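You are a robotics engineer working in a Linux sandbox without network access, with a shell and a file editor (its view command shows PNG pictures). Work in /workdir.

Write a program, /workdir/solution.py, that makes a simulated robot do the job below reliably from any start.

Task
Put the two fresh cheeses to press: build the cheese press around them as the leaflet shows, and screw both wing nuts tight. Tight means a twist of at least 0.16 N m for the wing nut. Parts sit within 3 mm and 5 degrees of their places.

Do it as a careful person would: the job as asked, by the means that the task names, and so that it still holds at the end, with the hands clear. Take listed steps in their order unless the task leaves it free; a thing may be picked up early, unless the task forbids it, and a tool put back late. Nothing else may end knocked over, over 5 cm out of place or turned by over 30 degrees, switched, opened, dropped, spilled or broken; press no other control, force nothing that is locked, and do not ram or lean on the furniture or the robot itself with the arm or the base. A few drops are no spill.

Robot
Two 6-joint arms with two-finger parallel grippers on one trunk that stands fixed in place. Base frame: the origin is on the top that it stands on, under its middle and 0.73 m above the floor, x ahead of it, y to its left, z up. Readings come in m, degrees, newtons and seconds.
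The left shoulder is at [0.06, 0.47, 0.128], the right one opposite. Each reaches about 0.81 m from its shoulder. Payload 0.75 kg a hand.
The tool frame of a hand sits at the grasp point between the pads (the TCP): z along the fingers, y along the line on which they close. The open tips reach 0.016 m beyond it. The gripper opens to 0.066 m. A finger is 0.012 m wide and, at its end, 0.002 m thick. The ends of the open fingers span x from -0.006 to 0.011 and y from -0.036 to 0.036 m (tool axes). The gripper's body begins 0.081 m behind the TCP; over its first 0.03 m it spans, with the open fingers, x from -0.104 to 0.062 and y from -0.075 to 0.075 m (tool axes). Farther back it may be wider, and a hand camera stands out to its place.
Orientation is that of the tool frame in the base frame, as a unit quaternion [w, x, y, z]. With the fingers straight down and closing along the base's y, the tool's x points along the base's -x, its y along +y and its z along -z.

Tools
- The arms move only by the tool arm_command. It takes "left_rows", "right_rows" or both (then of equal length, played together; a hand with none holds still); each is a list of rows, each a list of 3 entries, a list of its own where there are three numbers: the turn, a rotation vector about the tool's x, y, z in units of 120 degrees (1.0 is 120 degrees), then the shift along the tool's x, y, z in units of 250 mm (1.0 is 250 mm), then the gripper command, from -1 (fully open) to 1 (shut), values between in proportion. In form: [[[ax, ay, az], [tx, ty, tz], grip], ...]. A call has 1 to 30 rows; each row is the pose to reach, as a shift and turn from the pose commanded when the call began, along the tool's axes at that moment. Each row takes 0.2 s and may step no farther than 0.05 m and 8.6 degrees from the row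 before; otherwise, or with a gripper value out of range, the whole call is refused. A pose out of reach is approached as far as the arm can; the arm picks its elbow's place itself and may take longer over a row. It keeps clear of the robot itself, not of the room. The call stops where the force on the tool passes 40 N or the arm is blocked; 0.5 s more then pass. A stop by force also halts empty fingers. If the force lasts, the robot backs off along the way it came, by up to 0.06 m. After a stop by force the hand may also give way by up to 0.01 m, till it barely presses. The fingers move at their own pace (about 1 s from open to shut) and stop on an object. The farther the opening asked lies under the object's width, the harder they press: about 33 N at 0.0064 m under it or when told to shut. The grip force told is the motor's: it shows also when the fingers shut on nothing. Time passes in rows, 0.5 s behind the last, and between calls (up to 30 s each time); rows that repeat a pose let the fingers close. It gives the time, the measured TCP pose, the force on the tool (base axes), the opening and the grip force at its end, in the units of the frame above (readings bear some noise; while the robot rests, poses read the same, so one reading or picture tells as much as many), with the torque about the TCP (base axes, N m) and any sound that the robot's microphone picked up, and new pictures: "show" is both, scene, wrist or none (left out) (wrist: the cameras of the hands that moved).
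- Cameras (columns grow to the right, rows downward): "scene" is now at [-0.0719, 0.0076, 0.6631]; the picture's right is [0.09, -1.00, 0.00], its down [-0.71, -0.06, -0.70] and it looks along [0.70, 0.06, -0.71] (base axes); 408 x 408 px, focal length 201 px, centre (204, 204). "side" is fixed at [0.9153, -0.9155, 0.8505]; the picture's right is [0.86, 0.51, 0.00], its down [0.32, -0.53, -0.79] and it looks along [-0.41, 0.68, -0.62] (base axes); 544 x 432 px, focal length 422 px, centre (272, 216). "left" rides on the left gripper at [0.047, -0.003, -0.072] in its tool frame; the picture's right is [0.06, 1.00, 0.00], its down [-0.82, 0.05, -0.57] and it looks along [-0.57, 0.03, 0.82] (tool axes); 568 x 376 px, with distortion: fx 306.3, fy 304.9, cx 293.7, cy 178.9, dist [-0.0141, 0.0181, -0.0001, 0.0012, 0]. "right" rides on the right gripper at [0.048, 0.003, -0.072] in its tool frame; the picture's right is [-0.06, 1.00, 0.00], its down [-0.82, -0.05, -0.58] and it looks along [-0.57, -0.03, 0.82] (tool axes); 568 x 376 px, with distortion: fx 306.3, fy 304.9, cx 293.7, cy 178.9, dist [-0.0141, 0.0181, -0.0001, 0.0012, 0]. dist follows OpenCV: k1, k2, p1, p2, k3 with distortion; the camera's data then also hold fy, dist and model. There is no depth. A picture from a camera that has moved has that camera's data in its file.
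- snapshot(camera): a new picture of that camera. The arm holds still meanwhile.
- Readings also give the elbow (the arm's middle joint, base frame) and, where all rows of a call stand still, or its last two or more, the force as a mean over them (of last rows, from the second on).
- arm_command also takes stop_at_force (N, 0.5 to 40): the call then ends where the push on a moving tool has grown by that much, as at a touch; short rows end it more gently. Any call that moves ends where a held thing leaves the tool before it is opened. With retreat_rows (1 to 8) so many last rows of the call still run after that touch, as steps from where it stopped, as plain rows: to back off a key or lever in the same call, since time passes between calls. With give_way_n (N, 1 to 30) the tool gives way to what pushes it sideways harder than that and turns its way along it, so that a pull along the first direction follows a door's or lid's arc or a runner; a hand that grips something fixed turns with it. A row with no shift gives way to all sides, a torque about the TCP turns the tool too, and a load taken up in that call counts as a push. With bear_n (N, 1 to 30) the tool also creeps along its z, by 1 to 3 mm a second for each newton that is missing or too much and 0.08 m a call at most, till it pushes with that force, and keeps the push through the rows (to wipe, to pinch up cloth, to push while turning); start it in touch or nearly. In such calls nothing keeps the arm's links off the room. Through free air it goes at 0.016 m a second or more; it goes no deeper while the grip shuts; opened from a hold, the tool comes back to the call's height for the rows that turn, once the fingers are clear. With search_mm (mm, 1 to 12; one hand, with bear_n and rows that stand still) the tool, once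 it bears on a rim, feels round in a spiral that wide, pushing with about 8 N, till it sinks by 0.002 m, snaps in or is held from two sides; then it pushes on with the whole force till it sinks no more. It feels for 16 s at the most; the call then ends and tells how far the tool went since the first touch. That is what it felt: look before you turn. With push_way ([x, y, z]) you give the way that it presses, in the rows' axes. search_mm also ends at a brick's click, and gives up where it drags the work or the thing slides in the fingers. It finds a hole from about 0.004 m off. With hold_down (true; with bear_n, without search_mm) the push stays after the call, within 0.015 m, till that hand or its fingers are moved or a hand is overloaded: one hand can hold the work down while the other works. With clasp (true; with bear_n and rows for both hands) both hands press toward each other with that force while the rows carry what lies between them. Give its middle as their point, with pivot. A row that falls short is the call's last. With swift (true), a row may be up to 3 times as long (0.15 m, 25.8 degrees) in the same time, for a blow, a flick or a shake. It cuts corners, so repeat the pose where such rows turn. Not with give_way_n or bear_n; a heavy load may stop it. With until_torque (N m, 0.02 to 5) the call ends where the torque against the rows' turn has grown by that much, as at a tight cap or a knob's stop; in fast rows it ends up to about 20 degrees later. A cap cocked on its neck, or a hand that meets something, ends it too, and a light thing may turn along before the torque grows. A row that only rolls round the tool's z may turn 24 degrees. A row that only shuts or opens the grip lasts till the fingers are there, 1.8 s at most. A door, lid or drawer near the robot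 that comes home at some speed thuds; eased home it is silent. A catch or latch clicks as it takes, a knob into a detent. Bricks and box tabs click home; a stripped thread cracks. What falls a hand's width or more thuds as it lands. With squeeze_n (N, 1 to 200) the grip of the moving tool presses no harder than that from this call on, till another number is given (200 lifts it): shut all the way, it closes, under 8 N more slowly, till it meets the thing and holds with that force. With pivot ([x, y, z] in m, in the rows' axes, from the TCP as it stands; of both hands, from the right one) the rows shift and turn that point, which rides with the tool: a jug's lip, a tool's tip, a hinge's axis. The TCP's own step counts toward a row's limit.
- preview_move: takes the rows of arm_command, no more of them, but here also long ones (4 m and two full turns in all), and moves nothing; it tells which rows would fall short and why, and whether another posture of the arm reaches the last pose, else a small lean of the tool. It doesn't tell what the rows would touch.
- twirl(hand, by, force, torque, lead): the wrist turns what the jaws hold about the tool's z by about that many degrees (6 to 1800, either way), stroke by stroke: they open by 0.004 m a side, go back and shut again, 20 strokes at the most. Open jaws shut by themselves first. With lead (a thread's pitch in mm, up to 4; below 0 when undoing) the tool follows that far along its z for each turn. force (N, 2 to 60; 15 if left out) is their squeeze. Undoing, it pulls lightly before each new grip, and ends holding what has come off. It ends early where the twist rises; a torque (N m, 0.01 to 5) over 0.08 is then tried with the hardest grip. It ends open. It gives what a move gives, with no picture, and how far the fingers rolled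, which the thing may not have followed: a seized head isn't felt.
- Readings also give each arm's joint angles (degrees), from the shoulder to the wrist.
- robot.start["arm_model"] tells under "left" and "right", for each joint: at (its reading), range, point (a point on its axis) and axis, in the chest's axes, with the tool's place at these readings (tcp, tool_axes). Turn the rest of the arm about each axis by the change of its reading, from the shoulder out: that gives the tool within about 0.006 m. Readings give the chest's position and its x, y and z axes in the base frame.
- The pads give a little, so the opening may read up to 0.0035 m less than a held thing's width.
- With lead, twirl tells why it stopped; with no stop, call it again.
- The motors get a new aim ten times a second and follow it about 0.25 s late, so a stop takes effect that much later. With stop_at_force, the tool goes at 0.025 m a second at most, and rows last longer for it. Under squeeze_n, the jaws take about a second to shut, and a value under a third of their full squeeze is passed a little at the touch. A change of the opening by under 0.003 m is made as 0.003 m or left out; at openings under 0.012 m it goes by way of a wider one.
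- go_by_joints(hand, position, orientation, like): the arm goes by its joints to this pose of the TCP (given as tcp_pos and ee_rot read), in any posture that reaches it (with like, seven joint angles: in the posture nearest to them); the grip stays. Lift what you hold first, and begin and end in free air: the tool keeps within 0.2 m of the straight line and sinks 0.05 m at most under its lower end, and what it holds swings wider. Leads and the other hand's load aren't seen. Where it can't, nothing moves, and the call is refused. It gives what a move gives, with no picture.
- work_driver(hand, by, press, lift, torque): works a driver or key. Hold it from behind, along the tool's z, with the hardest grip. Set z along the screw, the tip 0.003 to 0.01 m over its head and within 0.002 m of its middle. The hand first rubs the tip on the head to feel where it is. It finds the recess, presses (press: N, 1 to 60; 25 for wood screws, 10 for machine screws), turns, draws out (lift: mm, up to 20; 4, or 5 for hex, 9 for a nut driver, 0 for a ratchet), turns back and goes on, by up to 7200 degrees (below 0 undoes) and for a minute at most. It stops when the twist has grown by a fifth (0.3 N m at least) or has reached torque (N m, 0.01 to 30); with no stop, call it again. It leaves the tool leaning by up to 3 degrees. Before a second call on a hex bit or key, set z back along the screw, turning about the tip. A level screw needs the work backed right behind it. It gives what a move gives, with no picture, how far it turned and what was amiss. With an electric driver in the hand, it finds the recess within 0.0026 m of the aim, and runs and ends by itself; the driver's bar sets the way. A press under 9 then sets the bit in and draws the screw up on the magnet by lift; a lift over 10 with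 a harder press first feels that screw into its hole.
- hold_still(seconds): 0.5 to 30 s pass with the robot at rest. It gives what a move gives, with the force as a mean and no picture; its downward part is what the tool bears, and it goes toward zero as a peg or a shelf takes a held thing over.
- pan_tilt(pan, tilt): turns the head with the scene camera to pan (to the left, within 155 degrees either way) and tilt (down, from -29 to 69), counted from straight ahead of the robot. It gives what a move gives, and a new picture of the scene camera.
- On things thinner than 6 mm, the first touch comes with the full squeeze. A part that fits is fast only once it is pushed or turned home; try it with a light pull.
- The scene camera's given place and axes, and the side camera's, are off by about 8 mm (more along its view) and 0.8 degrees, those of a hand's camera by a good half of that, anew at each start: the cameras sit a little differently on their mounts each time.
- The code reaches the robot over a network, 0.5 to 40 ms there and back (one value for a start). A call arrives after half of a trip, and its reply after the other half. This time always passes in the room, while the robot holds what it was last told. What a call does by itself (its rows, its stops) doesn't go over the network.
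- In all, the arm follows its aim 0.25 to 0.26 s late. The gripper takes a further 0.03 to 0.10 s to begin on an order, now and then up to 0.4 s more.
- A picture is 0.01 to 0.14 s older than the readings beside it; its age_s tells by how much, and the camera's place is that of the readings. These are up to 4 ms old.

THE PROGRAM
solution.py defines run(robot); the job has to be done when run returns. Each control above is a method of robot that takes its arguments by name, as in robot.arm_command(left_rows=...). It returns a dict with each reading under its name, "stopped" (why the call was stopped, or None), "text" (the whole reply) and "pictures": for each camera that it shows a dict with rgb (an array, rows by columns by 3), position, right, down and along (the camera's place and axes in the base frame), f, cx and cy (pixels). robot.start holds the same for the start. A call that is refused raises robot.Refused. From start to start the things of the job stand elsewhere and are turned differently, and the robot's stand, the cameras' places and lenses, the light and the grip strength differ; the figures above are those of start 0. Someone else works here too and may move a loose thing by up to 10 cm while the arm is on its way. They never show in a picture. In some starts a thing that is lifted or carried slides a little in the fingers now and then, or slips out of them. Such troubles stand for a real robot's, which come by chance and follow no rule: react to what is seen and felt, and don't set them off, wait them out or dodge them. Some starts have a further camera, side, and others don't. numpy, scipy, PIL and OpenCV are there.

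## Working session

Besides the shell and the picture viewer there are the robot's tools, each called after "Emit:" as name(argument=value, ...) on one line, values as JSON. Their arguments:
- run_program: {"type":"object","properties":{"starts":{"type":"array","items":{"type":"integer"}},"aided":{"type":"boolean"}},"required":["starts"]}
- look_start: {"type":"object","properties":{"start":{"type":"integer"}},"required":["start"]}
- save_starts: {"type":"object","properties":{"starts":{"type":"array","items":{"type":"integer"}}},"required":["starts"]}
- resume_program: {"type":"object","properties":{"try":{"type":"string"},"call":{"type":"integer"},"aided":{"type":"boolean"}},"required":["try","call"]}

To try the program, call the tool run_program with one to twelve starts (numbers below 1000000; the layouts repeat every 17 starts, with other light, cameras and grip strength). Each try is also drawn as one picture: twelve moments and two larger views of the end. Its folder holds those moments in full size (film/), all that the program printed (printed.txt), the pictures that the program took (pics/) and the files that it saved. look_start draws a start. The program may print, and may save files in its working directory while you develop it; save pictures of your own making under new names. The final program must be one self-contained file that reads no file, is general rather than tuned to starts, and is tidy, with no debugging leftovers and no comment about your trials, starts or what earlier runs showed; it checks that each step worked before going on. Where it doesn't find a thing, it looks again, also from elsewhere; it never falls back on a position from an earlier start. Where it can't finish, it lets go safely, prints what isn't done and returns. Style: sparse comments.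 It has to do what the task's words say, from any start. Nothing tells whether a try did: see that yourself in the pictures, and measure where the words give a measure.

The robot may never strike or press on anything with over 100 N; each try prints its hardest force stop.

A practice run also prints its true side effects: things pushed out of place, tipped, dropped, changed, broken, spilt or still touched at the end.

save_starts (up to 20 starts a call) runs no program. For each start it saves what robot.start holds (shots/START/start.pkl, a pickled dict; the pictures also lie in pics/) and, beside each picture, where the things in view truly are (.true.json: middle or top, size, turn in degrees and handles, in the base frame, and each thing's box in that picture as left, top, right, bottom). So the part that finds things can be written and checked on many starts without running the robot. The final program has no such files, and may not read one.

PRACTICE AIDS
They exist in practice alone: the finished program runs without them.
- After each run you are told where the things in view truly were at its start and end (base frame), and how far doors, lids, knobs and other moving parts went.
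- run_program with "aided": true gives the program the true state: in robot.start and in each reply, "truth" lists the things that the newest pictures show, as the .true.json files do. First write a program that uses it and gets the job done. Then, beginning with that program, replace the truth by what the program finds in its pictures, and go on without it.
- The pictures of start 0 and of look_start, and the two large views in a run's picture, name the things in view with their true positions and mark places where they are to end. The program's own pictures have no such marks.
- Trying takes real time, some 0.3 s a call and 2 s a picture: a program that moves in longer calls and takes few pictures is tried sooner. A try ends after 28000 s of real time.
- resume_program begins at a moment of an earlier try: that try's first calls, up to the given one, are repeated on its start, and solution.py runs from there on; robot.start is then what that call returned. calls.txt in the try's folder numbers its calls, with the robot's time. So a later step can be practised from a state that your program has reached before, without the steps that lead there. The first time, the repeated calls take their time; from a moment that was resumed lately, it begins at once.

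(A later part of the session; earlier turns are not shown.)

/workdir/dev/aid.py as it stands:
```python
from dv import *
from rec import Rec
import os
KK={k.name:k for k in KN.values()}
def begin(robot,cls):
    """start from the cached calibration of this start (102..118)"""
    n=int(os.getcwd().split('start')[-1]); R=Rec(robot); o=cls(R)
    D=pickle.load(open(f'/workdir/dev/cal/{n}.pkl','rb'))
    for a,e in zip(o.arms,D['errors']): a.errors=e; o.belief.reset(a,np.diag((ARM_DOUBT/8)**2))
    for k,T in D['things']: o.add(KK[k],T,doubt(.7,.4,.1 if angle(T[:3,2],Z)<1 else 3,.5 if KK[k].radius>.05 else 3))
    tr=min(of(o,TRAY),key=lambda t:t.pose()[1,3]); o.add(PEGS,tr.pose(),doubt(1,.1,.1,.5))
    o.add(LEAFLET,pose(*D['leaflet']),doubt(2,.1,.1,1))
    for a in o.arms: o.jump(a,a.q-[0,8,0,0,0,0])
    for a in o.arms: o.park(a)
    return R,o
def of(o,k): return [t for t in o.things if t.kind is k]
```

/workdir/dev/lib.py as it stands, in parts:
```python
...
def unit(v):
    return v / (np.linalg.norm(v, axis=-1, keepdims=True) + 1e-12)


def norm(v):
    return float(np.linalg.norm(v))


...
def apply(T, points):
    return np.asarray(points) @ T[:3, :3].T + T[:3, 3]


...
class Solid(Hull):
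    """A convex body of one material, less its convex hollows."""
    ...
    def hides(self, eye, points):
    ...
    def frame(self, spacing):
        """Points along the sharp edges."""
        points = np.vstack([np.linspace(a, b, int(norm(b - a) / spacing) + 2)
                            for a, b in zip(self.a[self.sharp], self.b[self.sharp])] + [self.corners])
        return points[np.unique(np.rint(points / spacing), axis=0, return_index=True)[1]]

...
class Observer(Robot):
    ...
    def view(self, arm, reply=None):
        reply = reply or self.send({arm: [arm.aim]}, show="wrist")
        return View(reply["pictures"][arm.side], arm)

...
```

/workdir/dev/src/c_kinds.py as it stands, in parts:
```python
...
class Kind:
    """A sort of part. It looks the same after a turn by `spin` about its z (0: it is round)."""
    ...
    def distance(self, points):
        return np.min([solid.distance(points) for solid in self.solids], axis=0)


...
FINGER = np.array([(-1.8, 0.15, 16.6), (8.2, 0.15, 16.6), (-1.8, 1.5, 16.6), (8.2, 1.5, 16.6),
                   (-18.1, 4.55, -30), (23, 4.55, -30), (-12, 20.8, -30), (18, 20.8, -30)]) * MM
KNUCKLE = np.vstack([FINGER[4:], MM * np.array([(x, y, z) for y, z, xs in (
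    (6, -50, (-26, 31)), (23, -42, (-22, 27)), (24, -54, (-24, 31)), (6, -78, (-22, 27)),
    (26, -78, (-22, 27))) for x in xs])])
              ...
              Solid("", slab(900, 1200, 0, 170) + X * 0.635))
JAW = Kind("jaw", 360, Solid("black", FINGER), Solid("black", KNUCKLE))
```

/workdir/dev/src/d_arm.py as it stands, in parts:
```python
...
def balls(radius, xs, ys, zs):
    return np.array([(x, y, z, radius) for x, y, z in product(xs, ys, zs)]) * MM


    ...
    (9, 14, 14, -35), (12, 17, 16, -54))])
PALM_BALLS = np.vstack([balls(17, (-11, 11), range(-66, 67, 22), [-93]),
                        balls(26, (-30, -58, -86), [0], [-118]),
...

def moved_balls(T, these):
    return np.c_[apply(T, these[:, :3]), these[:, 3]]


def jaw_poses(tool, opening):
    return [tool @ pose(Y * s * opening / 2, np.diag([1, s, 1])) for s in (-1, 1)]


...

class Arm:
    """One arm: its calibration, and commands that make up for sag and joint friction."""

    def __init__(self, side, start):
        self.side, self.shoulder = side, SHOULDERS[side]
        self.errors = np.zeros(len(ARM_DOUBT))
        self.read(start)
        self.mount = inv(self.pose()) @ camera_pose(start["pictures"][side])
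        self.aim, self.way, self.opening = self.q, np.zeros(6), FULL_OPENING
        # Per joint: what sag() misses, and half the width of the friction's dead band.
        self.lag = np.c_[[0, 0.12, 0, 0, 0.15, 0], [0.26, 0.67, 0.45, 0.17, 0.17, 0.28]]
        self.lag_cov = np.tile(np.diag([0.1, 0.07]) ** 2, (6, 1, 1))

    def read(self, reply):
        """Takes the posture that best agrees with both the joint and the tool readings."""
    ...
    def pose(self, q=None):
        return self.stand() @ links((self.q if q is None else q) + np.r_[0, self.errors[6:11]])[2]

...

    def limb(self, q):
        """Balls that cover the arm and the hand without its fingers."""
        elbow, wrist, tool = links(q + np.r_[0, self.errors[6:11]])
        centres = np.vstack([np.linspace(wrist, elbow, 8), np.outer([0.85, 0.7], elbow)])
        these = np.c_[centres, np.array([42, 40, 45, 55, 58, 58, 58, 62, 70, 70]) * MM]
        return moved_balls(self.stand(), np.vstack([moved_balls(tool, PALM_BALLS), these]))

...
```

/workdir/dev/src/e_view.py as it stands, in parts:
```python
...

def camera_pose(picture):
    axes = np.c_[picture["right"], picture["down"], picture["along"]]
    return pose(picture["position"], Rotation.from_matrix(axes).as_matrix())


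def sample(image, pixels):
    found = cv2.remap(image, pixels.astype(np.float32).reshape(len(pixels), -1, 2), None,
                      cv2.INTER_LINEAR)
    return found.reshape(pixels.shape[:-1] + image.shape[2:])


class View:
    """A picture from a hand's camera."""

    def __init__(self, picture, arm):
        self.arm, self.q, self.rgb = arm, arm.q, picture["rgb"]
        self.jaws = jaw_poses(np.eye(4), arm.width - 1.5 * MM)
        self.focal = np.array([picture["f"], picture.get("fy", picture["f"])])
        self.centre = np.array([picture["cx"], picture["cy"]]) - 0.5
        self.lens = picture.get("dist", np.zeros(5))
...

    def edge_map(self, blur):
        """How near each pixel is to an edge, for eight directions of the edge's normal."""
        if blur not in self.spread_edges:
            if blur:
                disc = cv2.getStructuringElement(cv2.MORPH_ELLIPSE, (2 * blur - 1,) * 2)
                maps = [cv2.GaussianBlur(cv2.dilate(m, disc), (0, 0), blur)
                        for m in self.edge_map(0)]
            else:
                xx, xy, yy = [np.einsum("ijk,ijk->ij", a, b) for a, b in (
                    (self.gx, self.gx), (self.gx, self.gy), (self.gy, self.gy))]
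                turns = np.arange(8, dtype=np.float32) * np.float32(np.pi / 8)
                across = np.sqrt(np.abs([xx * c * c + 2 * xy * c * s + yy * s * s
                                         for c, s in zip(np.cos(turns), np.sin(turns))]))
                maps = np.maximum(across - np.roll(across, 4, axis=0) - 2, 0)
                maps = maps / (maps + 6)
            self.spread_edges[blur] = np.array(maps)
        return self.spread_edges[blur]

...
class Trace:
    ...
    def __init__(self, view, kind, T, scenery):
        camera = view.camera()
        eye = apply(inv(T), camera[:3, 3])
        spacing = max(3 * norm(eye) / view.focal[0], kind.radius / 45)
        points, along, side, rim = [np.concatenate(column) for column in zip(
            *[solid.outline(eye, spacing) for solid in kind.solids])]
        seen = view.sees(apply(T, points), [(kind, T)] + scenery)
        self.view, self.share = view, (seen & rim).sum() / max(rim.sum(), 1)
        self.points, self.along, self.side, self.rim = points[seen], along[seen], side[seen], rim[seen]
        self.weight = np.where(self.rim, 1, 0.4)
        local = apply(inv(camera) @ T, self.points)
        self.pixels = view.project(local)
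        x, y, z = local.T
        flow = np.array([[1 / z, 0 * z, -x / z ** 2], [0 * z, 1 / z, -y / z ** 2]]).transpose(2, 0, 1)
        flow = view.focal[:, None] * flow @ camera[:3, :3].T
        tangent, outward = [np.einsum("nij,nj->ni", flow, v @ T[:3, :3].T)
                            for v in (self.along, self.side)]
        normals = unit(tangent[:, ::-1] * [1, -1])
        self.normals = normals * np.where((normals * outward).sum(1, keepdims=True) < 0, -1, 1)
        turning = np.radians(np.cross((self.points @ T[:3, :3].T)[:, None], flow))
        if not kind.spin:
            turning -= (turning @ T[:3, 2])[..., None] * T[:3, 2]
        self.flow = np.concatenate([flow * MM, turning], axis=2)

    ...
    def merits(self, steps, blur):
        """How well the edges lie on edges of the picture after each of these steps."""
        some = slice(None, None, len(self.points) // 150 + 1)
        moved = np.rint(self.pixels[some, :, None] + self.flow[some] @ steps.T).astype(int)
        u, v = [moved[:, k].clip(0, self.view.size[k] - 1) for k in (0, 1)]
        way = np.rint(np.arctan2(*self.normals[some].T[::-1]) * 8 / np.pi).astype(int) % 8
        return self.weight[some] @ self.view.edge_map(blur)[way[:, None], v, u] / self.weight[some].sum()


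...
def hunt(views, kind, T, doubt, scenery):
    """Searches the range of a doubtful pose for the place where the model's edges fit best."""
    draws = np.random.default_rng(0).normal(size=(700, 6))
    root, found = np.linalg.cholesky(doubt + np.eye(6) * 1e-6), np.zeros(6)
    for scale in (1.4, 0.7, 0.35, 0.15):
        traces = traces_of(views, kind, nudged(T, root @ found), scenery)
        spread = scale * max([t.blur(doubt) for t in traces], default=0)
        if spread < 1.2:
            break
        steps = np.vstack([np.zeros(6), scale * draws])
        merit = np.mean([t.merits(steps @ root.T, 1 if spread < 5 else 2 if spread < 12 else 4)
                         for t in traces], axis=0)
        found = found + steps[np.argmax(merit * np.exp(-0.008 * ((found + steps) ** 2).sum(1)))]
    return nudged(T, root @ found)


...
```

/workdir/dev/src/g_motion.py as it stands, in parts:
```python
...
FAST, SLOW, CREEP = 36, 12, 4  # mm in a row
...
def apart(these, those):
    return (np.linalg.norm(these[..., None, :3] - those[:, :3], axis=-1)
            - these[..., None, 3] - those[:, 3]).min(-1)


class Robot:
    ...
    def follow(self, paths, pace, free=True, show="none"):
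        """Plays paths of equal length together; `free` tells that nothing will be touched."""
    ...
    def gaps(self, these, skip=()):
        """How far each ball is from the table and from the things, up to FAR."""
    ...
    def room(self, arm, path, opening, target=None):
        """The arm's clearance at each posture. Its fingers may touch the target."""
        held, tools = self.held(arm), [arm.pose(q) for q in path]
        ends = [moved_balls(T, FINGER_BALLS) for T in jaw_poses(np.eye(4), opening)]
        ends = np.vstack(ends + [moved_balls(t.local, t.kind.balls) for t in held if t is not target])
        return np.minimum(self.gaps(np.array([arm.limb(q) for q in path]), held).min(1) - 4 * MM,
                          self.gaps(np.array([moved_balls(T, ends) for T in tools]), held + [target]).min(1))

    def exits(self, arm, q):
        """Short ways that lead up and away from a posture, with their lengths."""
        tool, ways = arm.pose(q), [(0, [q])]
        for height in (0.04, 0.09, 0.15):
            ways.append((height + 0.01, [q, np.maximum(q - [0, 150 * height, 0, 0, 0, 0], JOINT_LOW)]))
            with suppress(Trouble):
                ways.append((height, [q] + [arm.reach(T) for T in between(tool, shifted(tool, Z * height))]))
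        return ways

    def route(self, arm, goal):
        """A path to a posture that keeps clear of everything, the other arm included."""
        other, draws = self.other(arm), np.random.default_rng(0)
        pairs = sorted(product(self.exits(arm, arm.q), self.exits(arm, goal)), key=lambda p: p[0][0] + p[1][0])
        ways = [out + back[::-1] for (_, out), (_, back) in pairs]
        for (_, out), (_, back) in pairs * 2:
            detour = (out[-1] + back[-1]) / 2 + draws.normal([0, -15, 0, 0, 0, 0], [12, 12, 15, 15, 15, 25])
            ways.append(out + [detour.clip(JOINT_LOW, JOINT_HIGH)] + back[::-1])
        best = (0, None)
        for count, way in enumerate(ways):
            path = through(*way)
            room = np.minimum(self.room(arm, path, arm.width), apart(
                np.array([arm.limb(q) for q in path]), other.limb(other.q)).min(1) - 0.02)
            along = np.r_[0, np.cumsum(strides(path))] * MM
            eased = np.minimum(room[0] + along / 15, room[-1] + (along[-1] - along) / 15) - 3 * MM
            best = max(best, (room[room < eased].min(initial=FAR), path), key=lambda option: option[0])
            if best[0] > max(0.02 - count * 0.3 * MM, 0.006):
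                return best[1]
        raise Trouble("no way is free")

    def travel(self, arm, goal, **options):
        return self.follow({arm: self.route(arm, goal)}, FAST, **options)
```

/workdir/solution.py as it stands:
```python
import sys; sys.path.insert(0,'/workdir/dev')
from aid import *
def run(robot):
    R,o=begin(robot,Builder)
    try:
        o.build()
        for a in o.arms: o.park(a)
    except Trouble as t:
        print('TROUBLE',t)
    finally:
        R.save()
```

View /workdir/dev/m.png

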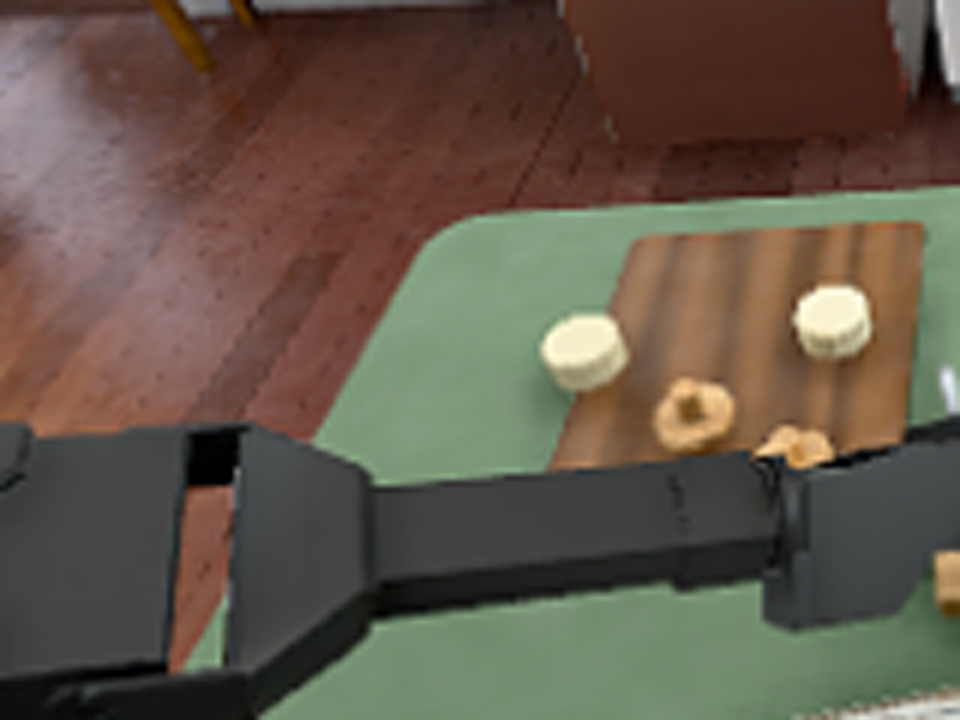

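```bash
cd /workdir/dev; cp -r src src_old1
python3 - <<'E'
import re
def sub(f,a,b):
    s=open('src/'+f).read(); assert s.count(a)==1,(f,a,s.count(a)); open('src/'+f,'w').write(s.replace(a,b))
sub('c_kinds.py','''JAW = Kind("jaw", 360, Solid("black", FINGER), Solid("black", KNUCKLE))
''','''JAW = Kind("jaw", 360, Solid("black", FINGER), Solid("black", KNUCKLE))
PALM = Kind("palm", 360, Solid("black", MM * np.array([
    (x, side * y, z) for x, y in ((-104, 45), (-65, 75), (25, 75), (62, 35))
    for side in (-1, 1) for z in (-81, -135)])))
''')
s=open('src/d_arm.py').read()
a=s.index('PALM_BALLS = '); b=s.index('def moved_balls')
s=s[:a]+'''PALM_BALLS = np.vstack([np.c_[PALM.solids[0].frame(0.03), np.zeros(len(PALM.solids[0].frame(0.03)))],
                        balls(27, (-70, -20, 30), (-25, 25), [-108]), balls(36, [0], [0], (-135, -165))])


'''+s[b:]
s=s.replace('''        self.mount = inv(self.pose()) @ camera_pose(start["pictures"][side])
''','''        self.lens = Lens(start["pictures"][side])
        self.mount = inv(self.pose()) @ self.lens.pose
''')
s=s.replace('''class Arm:
''','''class Lens:
    """The data of a camera."""

    def __init__(self, picture):
        axes = np.c_[picture["right"], picture["down"], picture["along"]]
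        self.pose = pose(picture["position"], Rotation.from_matrix(axes).as_matrix())
        self.focal = np.array([picture["f"], picture.get("fy", picture["f"])])
        self.centre = np.array([picture["cx"], picture["cy"]]) - 0.5
        self.warp = picture.get("dist", np.zeros(5))
        self.size = np.array(picture["rgb"].shape[1::-1])

    def project(self, points):
        """Pixels of points that are given in the camera's frame."""
        xy = points[..., :2] / np.maximum(points[..., 2:], MM)
        r2 = np.minimum((xy * xy).sum(-1, keepdims=True), 2)
        k1, k2, p1, p2, _ = self.warp
        xy = (xy * (1 + k1 * r2 + k2 * r2 * r2) + 2 * xy.prod(-1, keepdims=True) * [p1, p2]
              + (r2 + 2 * xy * xy) * [p2, p1])
        return xy * self.focal + self.centre


class Arm:
''')
s=s.replace('''    def limb(self, q):
''','''    def jaws(self, q):
        return [(JAW, T) for T in jaw_poses(self.pose(q), self.width - 1.5 * MM)]

    def limb(self, q):
''')
open('src/d_arm.py','w').write(s)

s=open('src/e_view.py').read()
a=s.index('def camera_pose'); b=s.index('def sample')
s=s[:a]+s[b:]
a=s.index('class View:'); b=s.index('    def edge_map')
s=s[:a]+'''class Sight:
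    """What the camera of an arm can see from a posture."""

    def __init__(self, arm, q, other):
        self.arm, self.q, self.lens = arm, q, arm.lens
        self.hands = arm.jaws(q) + other.jaws(other.q) + [(PALM, other.pose())]
        self.limb = other.limb(other.q)[-12:]
        self.taken_from = self.camera()

    def camera(self):
        return self.arm.camera(self.q)

    def pixels(self, points):
        return self.lens.project(apply(inv(self.camera()), points))

    def sees(self, points, scenery=()):
        camera = self.camera()
        local = apply(inv(camera), points)
        pixels = self.lens.project(local)
        seen = (local[:, 2] > 0.02) & (pixels > 3).all(1) & (pixels < self.lens.size - 4).all(1)
        limb = apply(inv(self.taken_from), self.limb[:, :3])
        ahead = unit(local) @ limb.T
        seen &= ~((ahead > 0) & (ahead < np.linalg.norm(local, axis=1, keepdims=True))
                  & ((limb ** 2).sum(1) - ahead ** 2 < self.limb[:, 3] ** 2)).any(1)
        drift = camera @ inv(self.taken_from)
        for kind, T in [(kind, drift @ T) for kind, T in self.hands] + list(scenery):
            eye, moved = apply(inv(T), camera[:3, 3]), apply(inv(T), points)
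            for solid in kind.solids:
                if seen.any():
                    seen[seen] = ~solid.hides(eye, moved[seen])
        return seen


class View(Sight):
    """A picture from a hand's camera."""

    def __init__(self, picture, arm, other):
        super().__init__(arm, arm.q, other)
        self.rgb = picture["rgb"]
        self.image = cv2.GaussianBlur(self.rgb.astype(np.float32), (0, 0), 0.7)
        self.gy, self.gx = np.gradient(self.image, axis=(0, 1))
        self.spread_edges = {}

'''+s[b:]
s=s.replace('view.focal','view.lens.focal').replace('view.project(','view.lens.project(').replace('self.view.size','self.view.lens.size')
open('src/e_view.py','w').write(s)

sub('g_motion.py','''        return np.minimum(self.gaps(np.array([arm.limb(q) for q in path]), held).min(1) - 4 * MM,
                          self.gaps(np.array([moved_balls(T, ends) for T in tools]), held + [target]).min(1))
''','''        tall = np.vstack([apply(t.pose(), t.kind.balls[:, :3]) for t in self.things if t not in held])
        tall = tall[tall[:, 2] > 0.03]
        return np.min([self.gaps(np.array([arm.limb(q) for q in path]), held).min(1) - 4 * MM,
                       [PALM.distance(apply(inv(T), tall)).min(initial=1) - 2 * MM for T in tools],
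                       self.gaps(np.array([moved_balls(T, ends) for T in tools]), held + [target]).min(1)],
                      axis=0)
''')
sub('g_motion.py','''        return self.follow({arm: self.route(arm, goal)}, FAST, **options)
''','''        return self.follow({arm: self.route(arm, goal)}, FAST, **options)
''')
sub('g_motion.py','''            room = np.minimum(self.room(arm, path, arm.width), apart(
                np.array([arm.limb(q) for q in path]), other.limb(other.q)).min(1) - 0.02)
''','''            room = np.minimum(self.room(arm, path, arm.width), self.elbow_room(arm, path))
''')
sub('g_motion.py','''        other, draws = self.other(arm), np.random.default_rng(0)
''','''        draws = np.random.default_rng(0)
''')
sub('g_motion.py','''    def exits(self''','''    def elbow_room(self, arm, path):
        """How far the arm keeps from the other one at each posture, less a margin."""
        def body(a, q):
            return np.vstack([a.limb(q), moved_balls(a.pose(q), balls(25, [0], (-20, 20), (-45, -5)))])
        other = self.other(arm)
        return apart(np.array([body(arm, q) for q in path]), body(other, other.q)).min(1) - 0.02

    def exits(self''')
E
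sed -i 's/View(l\[.r.\]\[.pictures.\]\[a.side\],a)/View(l["r"]["pictures"][a.side],a,o.other(a))/' off.py; grep -n "View(" off.py; cat t29.py | head -20
```

```text
9:            if a.side in l['r']['pictures'] and len(views)<14: a.read(l['r']); views.append(View(l["r"]["pictures"][a.side],a,o.other(a)))
from off import *
def views_of(run,n):
    log=pickle.load(open(f'/workdir/runs/{run}_start{n}/log.pkl','rb'))['log']
    class C: start=log[0]['r']
    o=Observer(C); D=pickle.load(open(f'/workdir/dev/cal/{n}.pkl','rb'))
    for a,e in zip(o.arms,D['errors']): a.errors=e
    V=[]
    for l in log[1:]:
        for a in o.arms:
            if a.side in l['r']['pictures']: a.read(l['r']); V.append(View(l['r']['pictures'][a.side],a))
    return o,V,[(KK[k],T) for k,T in D['things']]
def crop(v,k,T,r=70,S=4,over=True):
    im=draw(v,[(k,T)],S) if over else cv2.resize(v.rgb,None,fx=S,fy=S,interpolation=cv2.INTER_CUBIC)
    c=(v.pixels(T[:3,3][None])[0]*S).astype(int); im=np.pad(im,((r*S,r*S),(r*S,r*S),(0,0)))
    return im[c[1]+r*S//3:c[1]+2*r*S-r*S//3,c[0]:c[0]+2*r*S]
if __name__=='__main__':
    ims=[]
    for n in (106,104):
        o,V,TH=views_of('018',n)
        T0=min([T for k,T in TH if k is NUT],key=lambda T:angle(T[:3,2],Z))
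```

```bash
cd /workdir; cat runs/025_start106/solution.py; tail -32 runs/025_start106/printed.txt; ls runs/025_start106
```

```text
import sys; sys.path.insert(0,'/workdir/dev')
from aid import *
def run(robot):
    R,o=begin(robot,Builder); a=o.right; r=.555
    try:
        P=pointing((.06+r*np.cos(np.radians(25)),-(.47+r*np.sin(np.radians(25))),.07),-25,0)
        o.travel(a,a.reach(P)); q0=a.q.copy(); A=a.aim.copy()
        for j,unit_,name in ((0,.103,'mm'),(5,1,'deg')):
          for d in (.03,.06,.12,.25,.5,1,2):
            Q=[a.q]
            for k in range(10):
                A=a.aim; o.send({a:[A+np.eye(6)[j]*d*unit_*(i+1)*(1 if k%2 else -1) for i in range(8)]}); Q.append(a.q)
            D=np.diff(Q,axis=0); print(name,d,'rms',np.sqrt((D**2).mean(0)),'q5',D[:,4])
    finally:
        R.save()
mm 0.03 rms [0.01 0.02 0.03 0.01 0.09 0.02] q5 [-0.16  0.1  -0.01  0.02 -0.   -0.   -0.03  0.2  -0.07  0.06]
mm 0.06 rms [0.01 0.02 0.11 0.03 0.19 0.02] q5 [ 0.03  0.11 -0.49 -0.27 -0.02  0.16 -0.08 -0.12 -0.    0.01]
mm 0.12 rms [0.02 0.03 0.13 0.01 0.19 0.01] q5 [-0.04 -0.09  0.17 -0.33  0.28  0.   -0.09  0.    0.28 -0.18]
mm 0.25 rms [0.01 0.01 0.04 0.02 0.16 0.03] q5 [ 0.01  0.06  0.11 -0.09 -0.11  0.01  0.11 -0.32  0.31 -0.01]
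mm 0.5 rms [0.04 0.02 0.11 0.03 0.2  0.05] q5 [ 0.32 -0.03 -0.32 -0.25  0.11  0.26  0.01 -0.17  0.1  -0.11]
mm 1 rms [0.24 0.03 0.17 0.1  0.22 0.1 ] q5 [ 0.32 -0.22  0.01  0.32 -0.44  0.21 -0.08  0.06  0.05 -0.05]
mm 2 rms [1.08 0.02 0.31 0.07 0.37 0.17] q5 [-0.05  0.18  0.2  -0.59  0.47 -0.32  0.01 -0.2   0.73 -0.2 ]
deg 0.03 rms [0.02 0.01 0.02 0.01 0.1  0.02] q5 [-0.11 -0.18  0.19 -0.1  -0.03  0.11 -0.03  0.03 -0.04 -0.06]
deg 0.06 rms [0.01 0.02 0.06 0.05 0.17 0.19] q5 [-0.02  0.15 -0.25 -0.16 -0.    0.01  0.31  0.07 -0.19  0.21]
deg 0.12 rms [0.02 0.02 0.37 0.08 0.5  0.32] q5 [-0.31  0.73 -0.87  0.29  0.    0.53 -0.86  0.1  -0.05  0.22]
deg 0.25 rms [0.02 0.03 0.31 0.15 0.31 1.33] q5 [-0.01  0.43 -0.27 -0.22  0.52  0.13 -0.52 -0.08  0.3  -0.03]
deg 0.5 rms [0.01 0.02 0.14 0.12 0.14 3.38] q5 [ 0.05 -0.09 -0.21  0.19  0.08 -0.04  0.17 -0.14  0.11 -0.15]
deg 1 rms [0.01 0.02 0.15 0.09 0.28 7.34] q5 [-0.37  0.58  0.04 -0.35 -0.16 -0.06  0.33 -0.18  0.22  0.01]
deg 2 rms [ 0.01  0.03  0.15  0.06  0.29 15.23] q5 [-0.47  0.37 -0.38 -0.01  0.29  0.11 -0.19  0.1  -0.01 -0.4 ]
calls.txt
film
film.png
log.pkl
pics
printed.txt
solution.py
```

```bash
cd /workdir; for r in 020 021 022 023; do grep -l "180\|twirl" runs/${r}_start*/solution.py; done; cat runs/022_start106/solution.py; tail -30 runs/022_start106/printed.txt
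```

```text
import sys; sys.path.insert(0,'/workdir/dev')
from aid import *
def run(robot):
    R,o=begin(robot,Builder); out=[]
    try:
        for a,s in ((o.right,-1),(o.left,1)):
            o.travel(a,a.reach(pointing((.06+.55*np.cos(np.radians(25)),s*(.47+.55*np.sin(np.radians(25))),.07),s*25,0)))
        A0={a:a.aim.copy() for a in o.arms}
        for d in np.r_[np.arange(0,1.6,.08),np.arange(1.6,-1.6,-.08),np.arange(-1.6,1.6,.08)]:
            r=o.send({a:[A0[a]+d*np.array([.5,1,.8,.5,.5,.5])] for a in o.arms})
            out.append([np.r_[a.aim,a.q,r['time']] for a in o.arms])
        for k in range(5):
            r=o.call('hold_still',[],seconds=2); out.append([np.r_[a.aim,a.q,r['time']] for a in o.arms])
        np.save('sweep.npy',out)
    finally:
        R.save()
```

```bash
cd /workdir; cat runs/019_start106/solution.py; cat runs/019_start106/printed.txt | tail -40
```

```text
import sys; sys.path.insert(0,'/workdir/dev')
from aid import *
def run(robot):
    R,o=begin(robot,Handler)
    try:
        a=o.right; base=of(o,BASE)[0]
        nut=min(of(o,NUT),key=lambda t:angle(t.pose()[:3,2],Z))
        grip=Grip((0,0,5),41,5,16,20,90)
        G=min([inv(nut.pose())@L@grip.tool(l) for L in likenesses(NUT,nut.pose()) for l in (0,)],key=lambda G:o.cost(a,nut.pose()@G,grip.opening,nut))
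        f=o.pick(a,nut,grip,G); print('width',a.width,f[nut].merit,step_to(inv(G),nut.local))
        x=min((-ROD_X,ROD_X),key=lambda x:norm(apply(base.pose(),[x*MM,0,0])-a.shoulder))
        def goal(yaw,h): return base.pose()@flat(x*MM,0,(ROD_TOP+10.5+h)*MM,yaw)@inv(nut.local)
        yaw=min(range(0,360,10),key=lambda y:999 if a.solve(goal(y,0)) is None else abs(a.solve(goal(y,0))[5]+135))
        f=o.look(a,o.travel(a,a.reach(goal(yaw,30)),show='wrist')); print(f[nut].merit,f[base].merit,step_to(inv(G),nut.local))
        f=o.look(a,o.slide(a,goal(yaw,4),show='wrist')); print(f[nut].merit,f[base].merit,step_to(inv(G),nut.local))
        o.settle(a,goal(yaw,3),.4); print('miss',step_to(a.pose(),goal(yaw,3)),a.q)
        def st(tag,r):
            T=inv(base.pose())@nut.pose(); print(tag,len(R.log)-1,(T[:3,3]/MM-[x,0,ROD_TOP+10.5]),'q6 %.1f aim %.1f'%(a.q[5],a.aim[5]),'w %.1f'%(a.width/MM),np.array(r['right_force']),r['right_moment'])
        st('down',o.slide(a,goal(yaw,-4),2,free=False,show='wrist'))
        def where(tag):
            o.put(nut,None,nut.pose(),doubt(1,3,2,10))
            f=o.look(a); T=inv(base.pose())@nut.pose(); print(tag,f[nut].merit,T[:3,3]/MM-[x,0,ROD_TOP+10.5],angle(T[:3,2],Z),heading(nut.pose()[:3,0]),[t['centre'] for t in R.log[-1]['r']['truth'] if t['name']=='wing nut'],[t['yaw'] for t in R.log[-1]['r']['truth'] if t['name']=='wing nut'])
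        st('open',o.set_jaws([a],grip.opening)); where('released')
        o.slide(a,nut.pose()@G@pose((.0015,0,0)))
        for k in range(3):
            r=o.call('twirl',[],hand='right',by=720,force=15,lead=1.25); print(r['text'][-400:] if 0 else '', a.q, a.width, r['time'], a.pose()[:3,3])
            a.aim=a.q
            r=R.snapshot(camera='right'); print([(t['centre'],t['yaw']) for t in r['truth'] if t['name']=='wing nut'])
    finally:
        R.save()
width 0.0399 0.5636065467480036 [-0.63 -0.12  0.39  0.24 -0.46 -0.11]
0.4932053594509434 0.8074954060450035 [-0.38 -0.2   0.37  0.22 -0.51 -0.13]
0.49643105113373387 0.820070428646489 [-0.31 -0.27  0.38  0.05 -0.59 -0.11]
miss [ 0.1  -0.34 -0.29  0.07 -0.09 -0.14] [  38.73   35.18   44.89   -1.     98.88 -134.69]
down 18 [-1.45 -1.55 -1.64] q6 -134.7 aim -134.5 w 39.9 [3.  2.9 0.1] [-0.06, 0.0, -0.02]
open 19 [-0.14 -1.53 -3.47] q6 -134.7 aim -134.5 w 57.1 [3.5 3.4 1.2] [-0.06, 0.05, 0.02]
released 0.5489734250230986 [-0.65 -0.3  -3.52] 1.7147688232858405 -96.48112109463621 [[0.592, -0.482, 0.008], [0.474, -0.15, 0.169]] [58.0, -96.0]
   ! 22 the grip shut on nothing ['fingers rolled: 470.0', 'strokes: 3']
 [ 38.02  33.87  51.86   0.08  91.59 175.41] 0.0017 79.9 [ 0.47 -0.15  0.17]
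[([0.592, -0.482, 0.008], 58.0), ([0.464, -0.159, 0.168], -135.0)]
   ! 24 the grip shut on nothing ['fingers rolled: 0.0', 'strokes: 0']
 [ 38.77  33.91  52.32   0.51  90.74 143.54] 0.0007 93.0 [ 0.47 -0.14  0.17]
[([0.592, -0.482, 0.008], 58.0), ([0.464, -0.161, 0.168], -110.0)]
   ! 26 the grip shut on nothing ['fingers rolled: 0.0', 'strokes: 0']
 [ 41.57  36.13  46.59   0.62  94.45 -35.6 ] 0.0 136.9 [ 0.46 -0.12  0.18]
[([0.592, -0.482, 0.008], 58.0), ([0.464, -0.162, 0.168], -129.0)]
```

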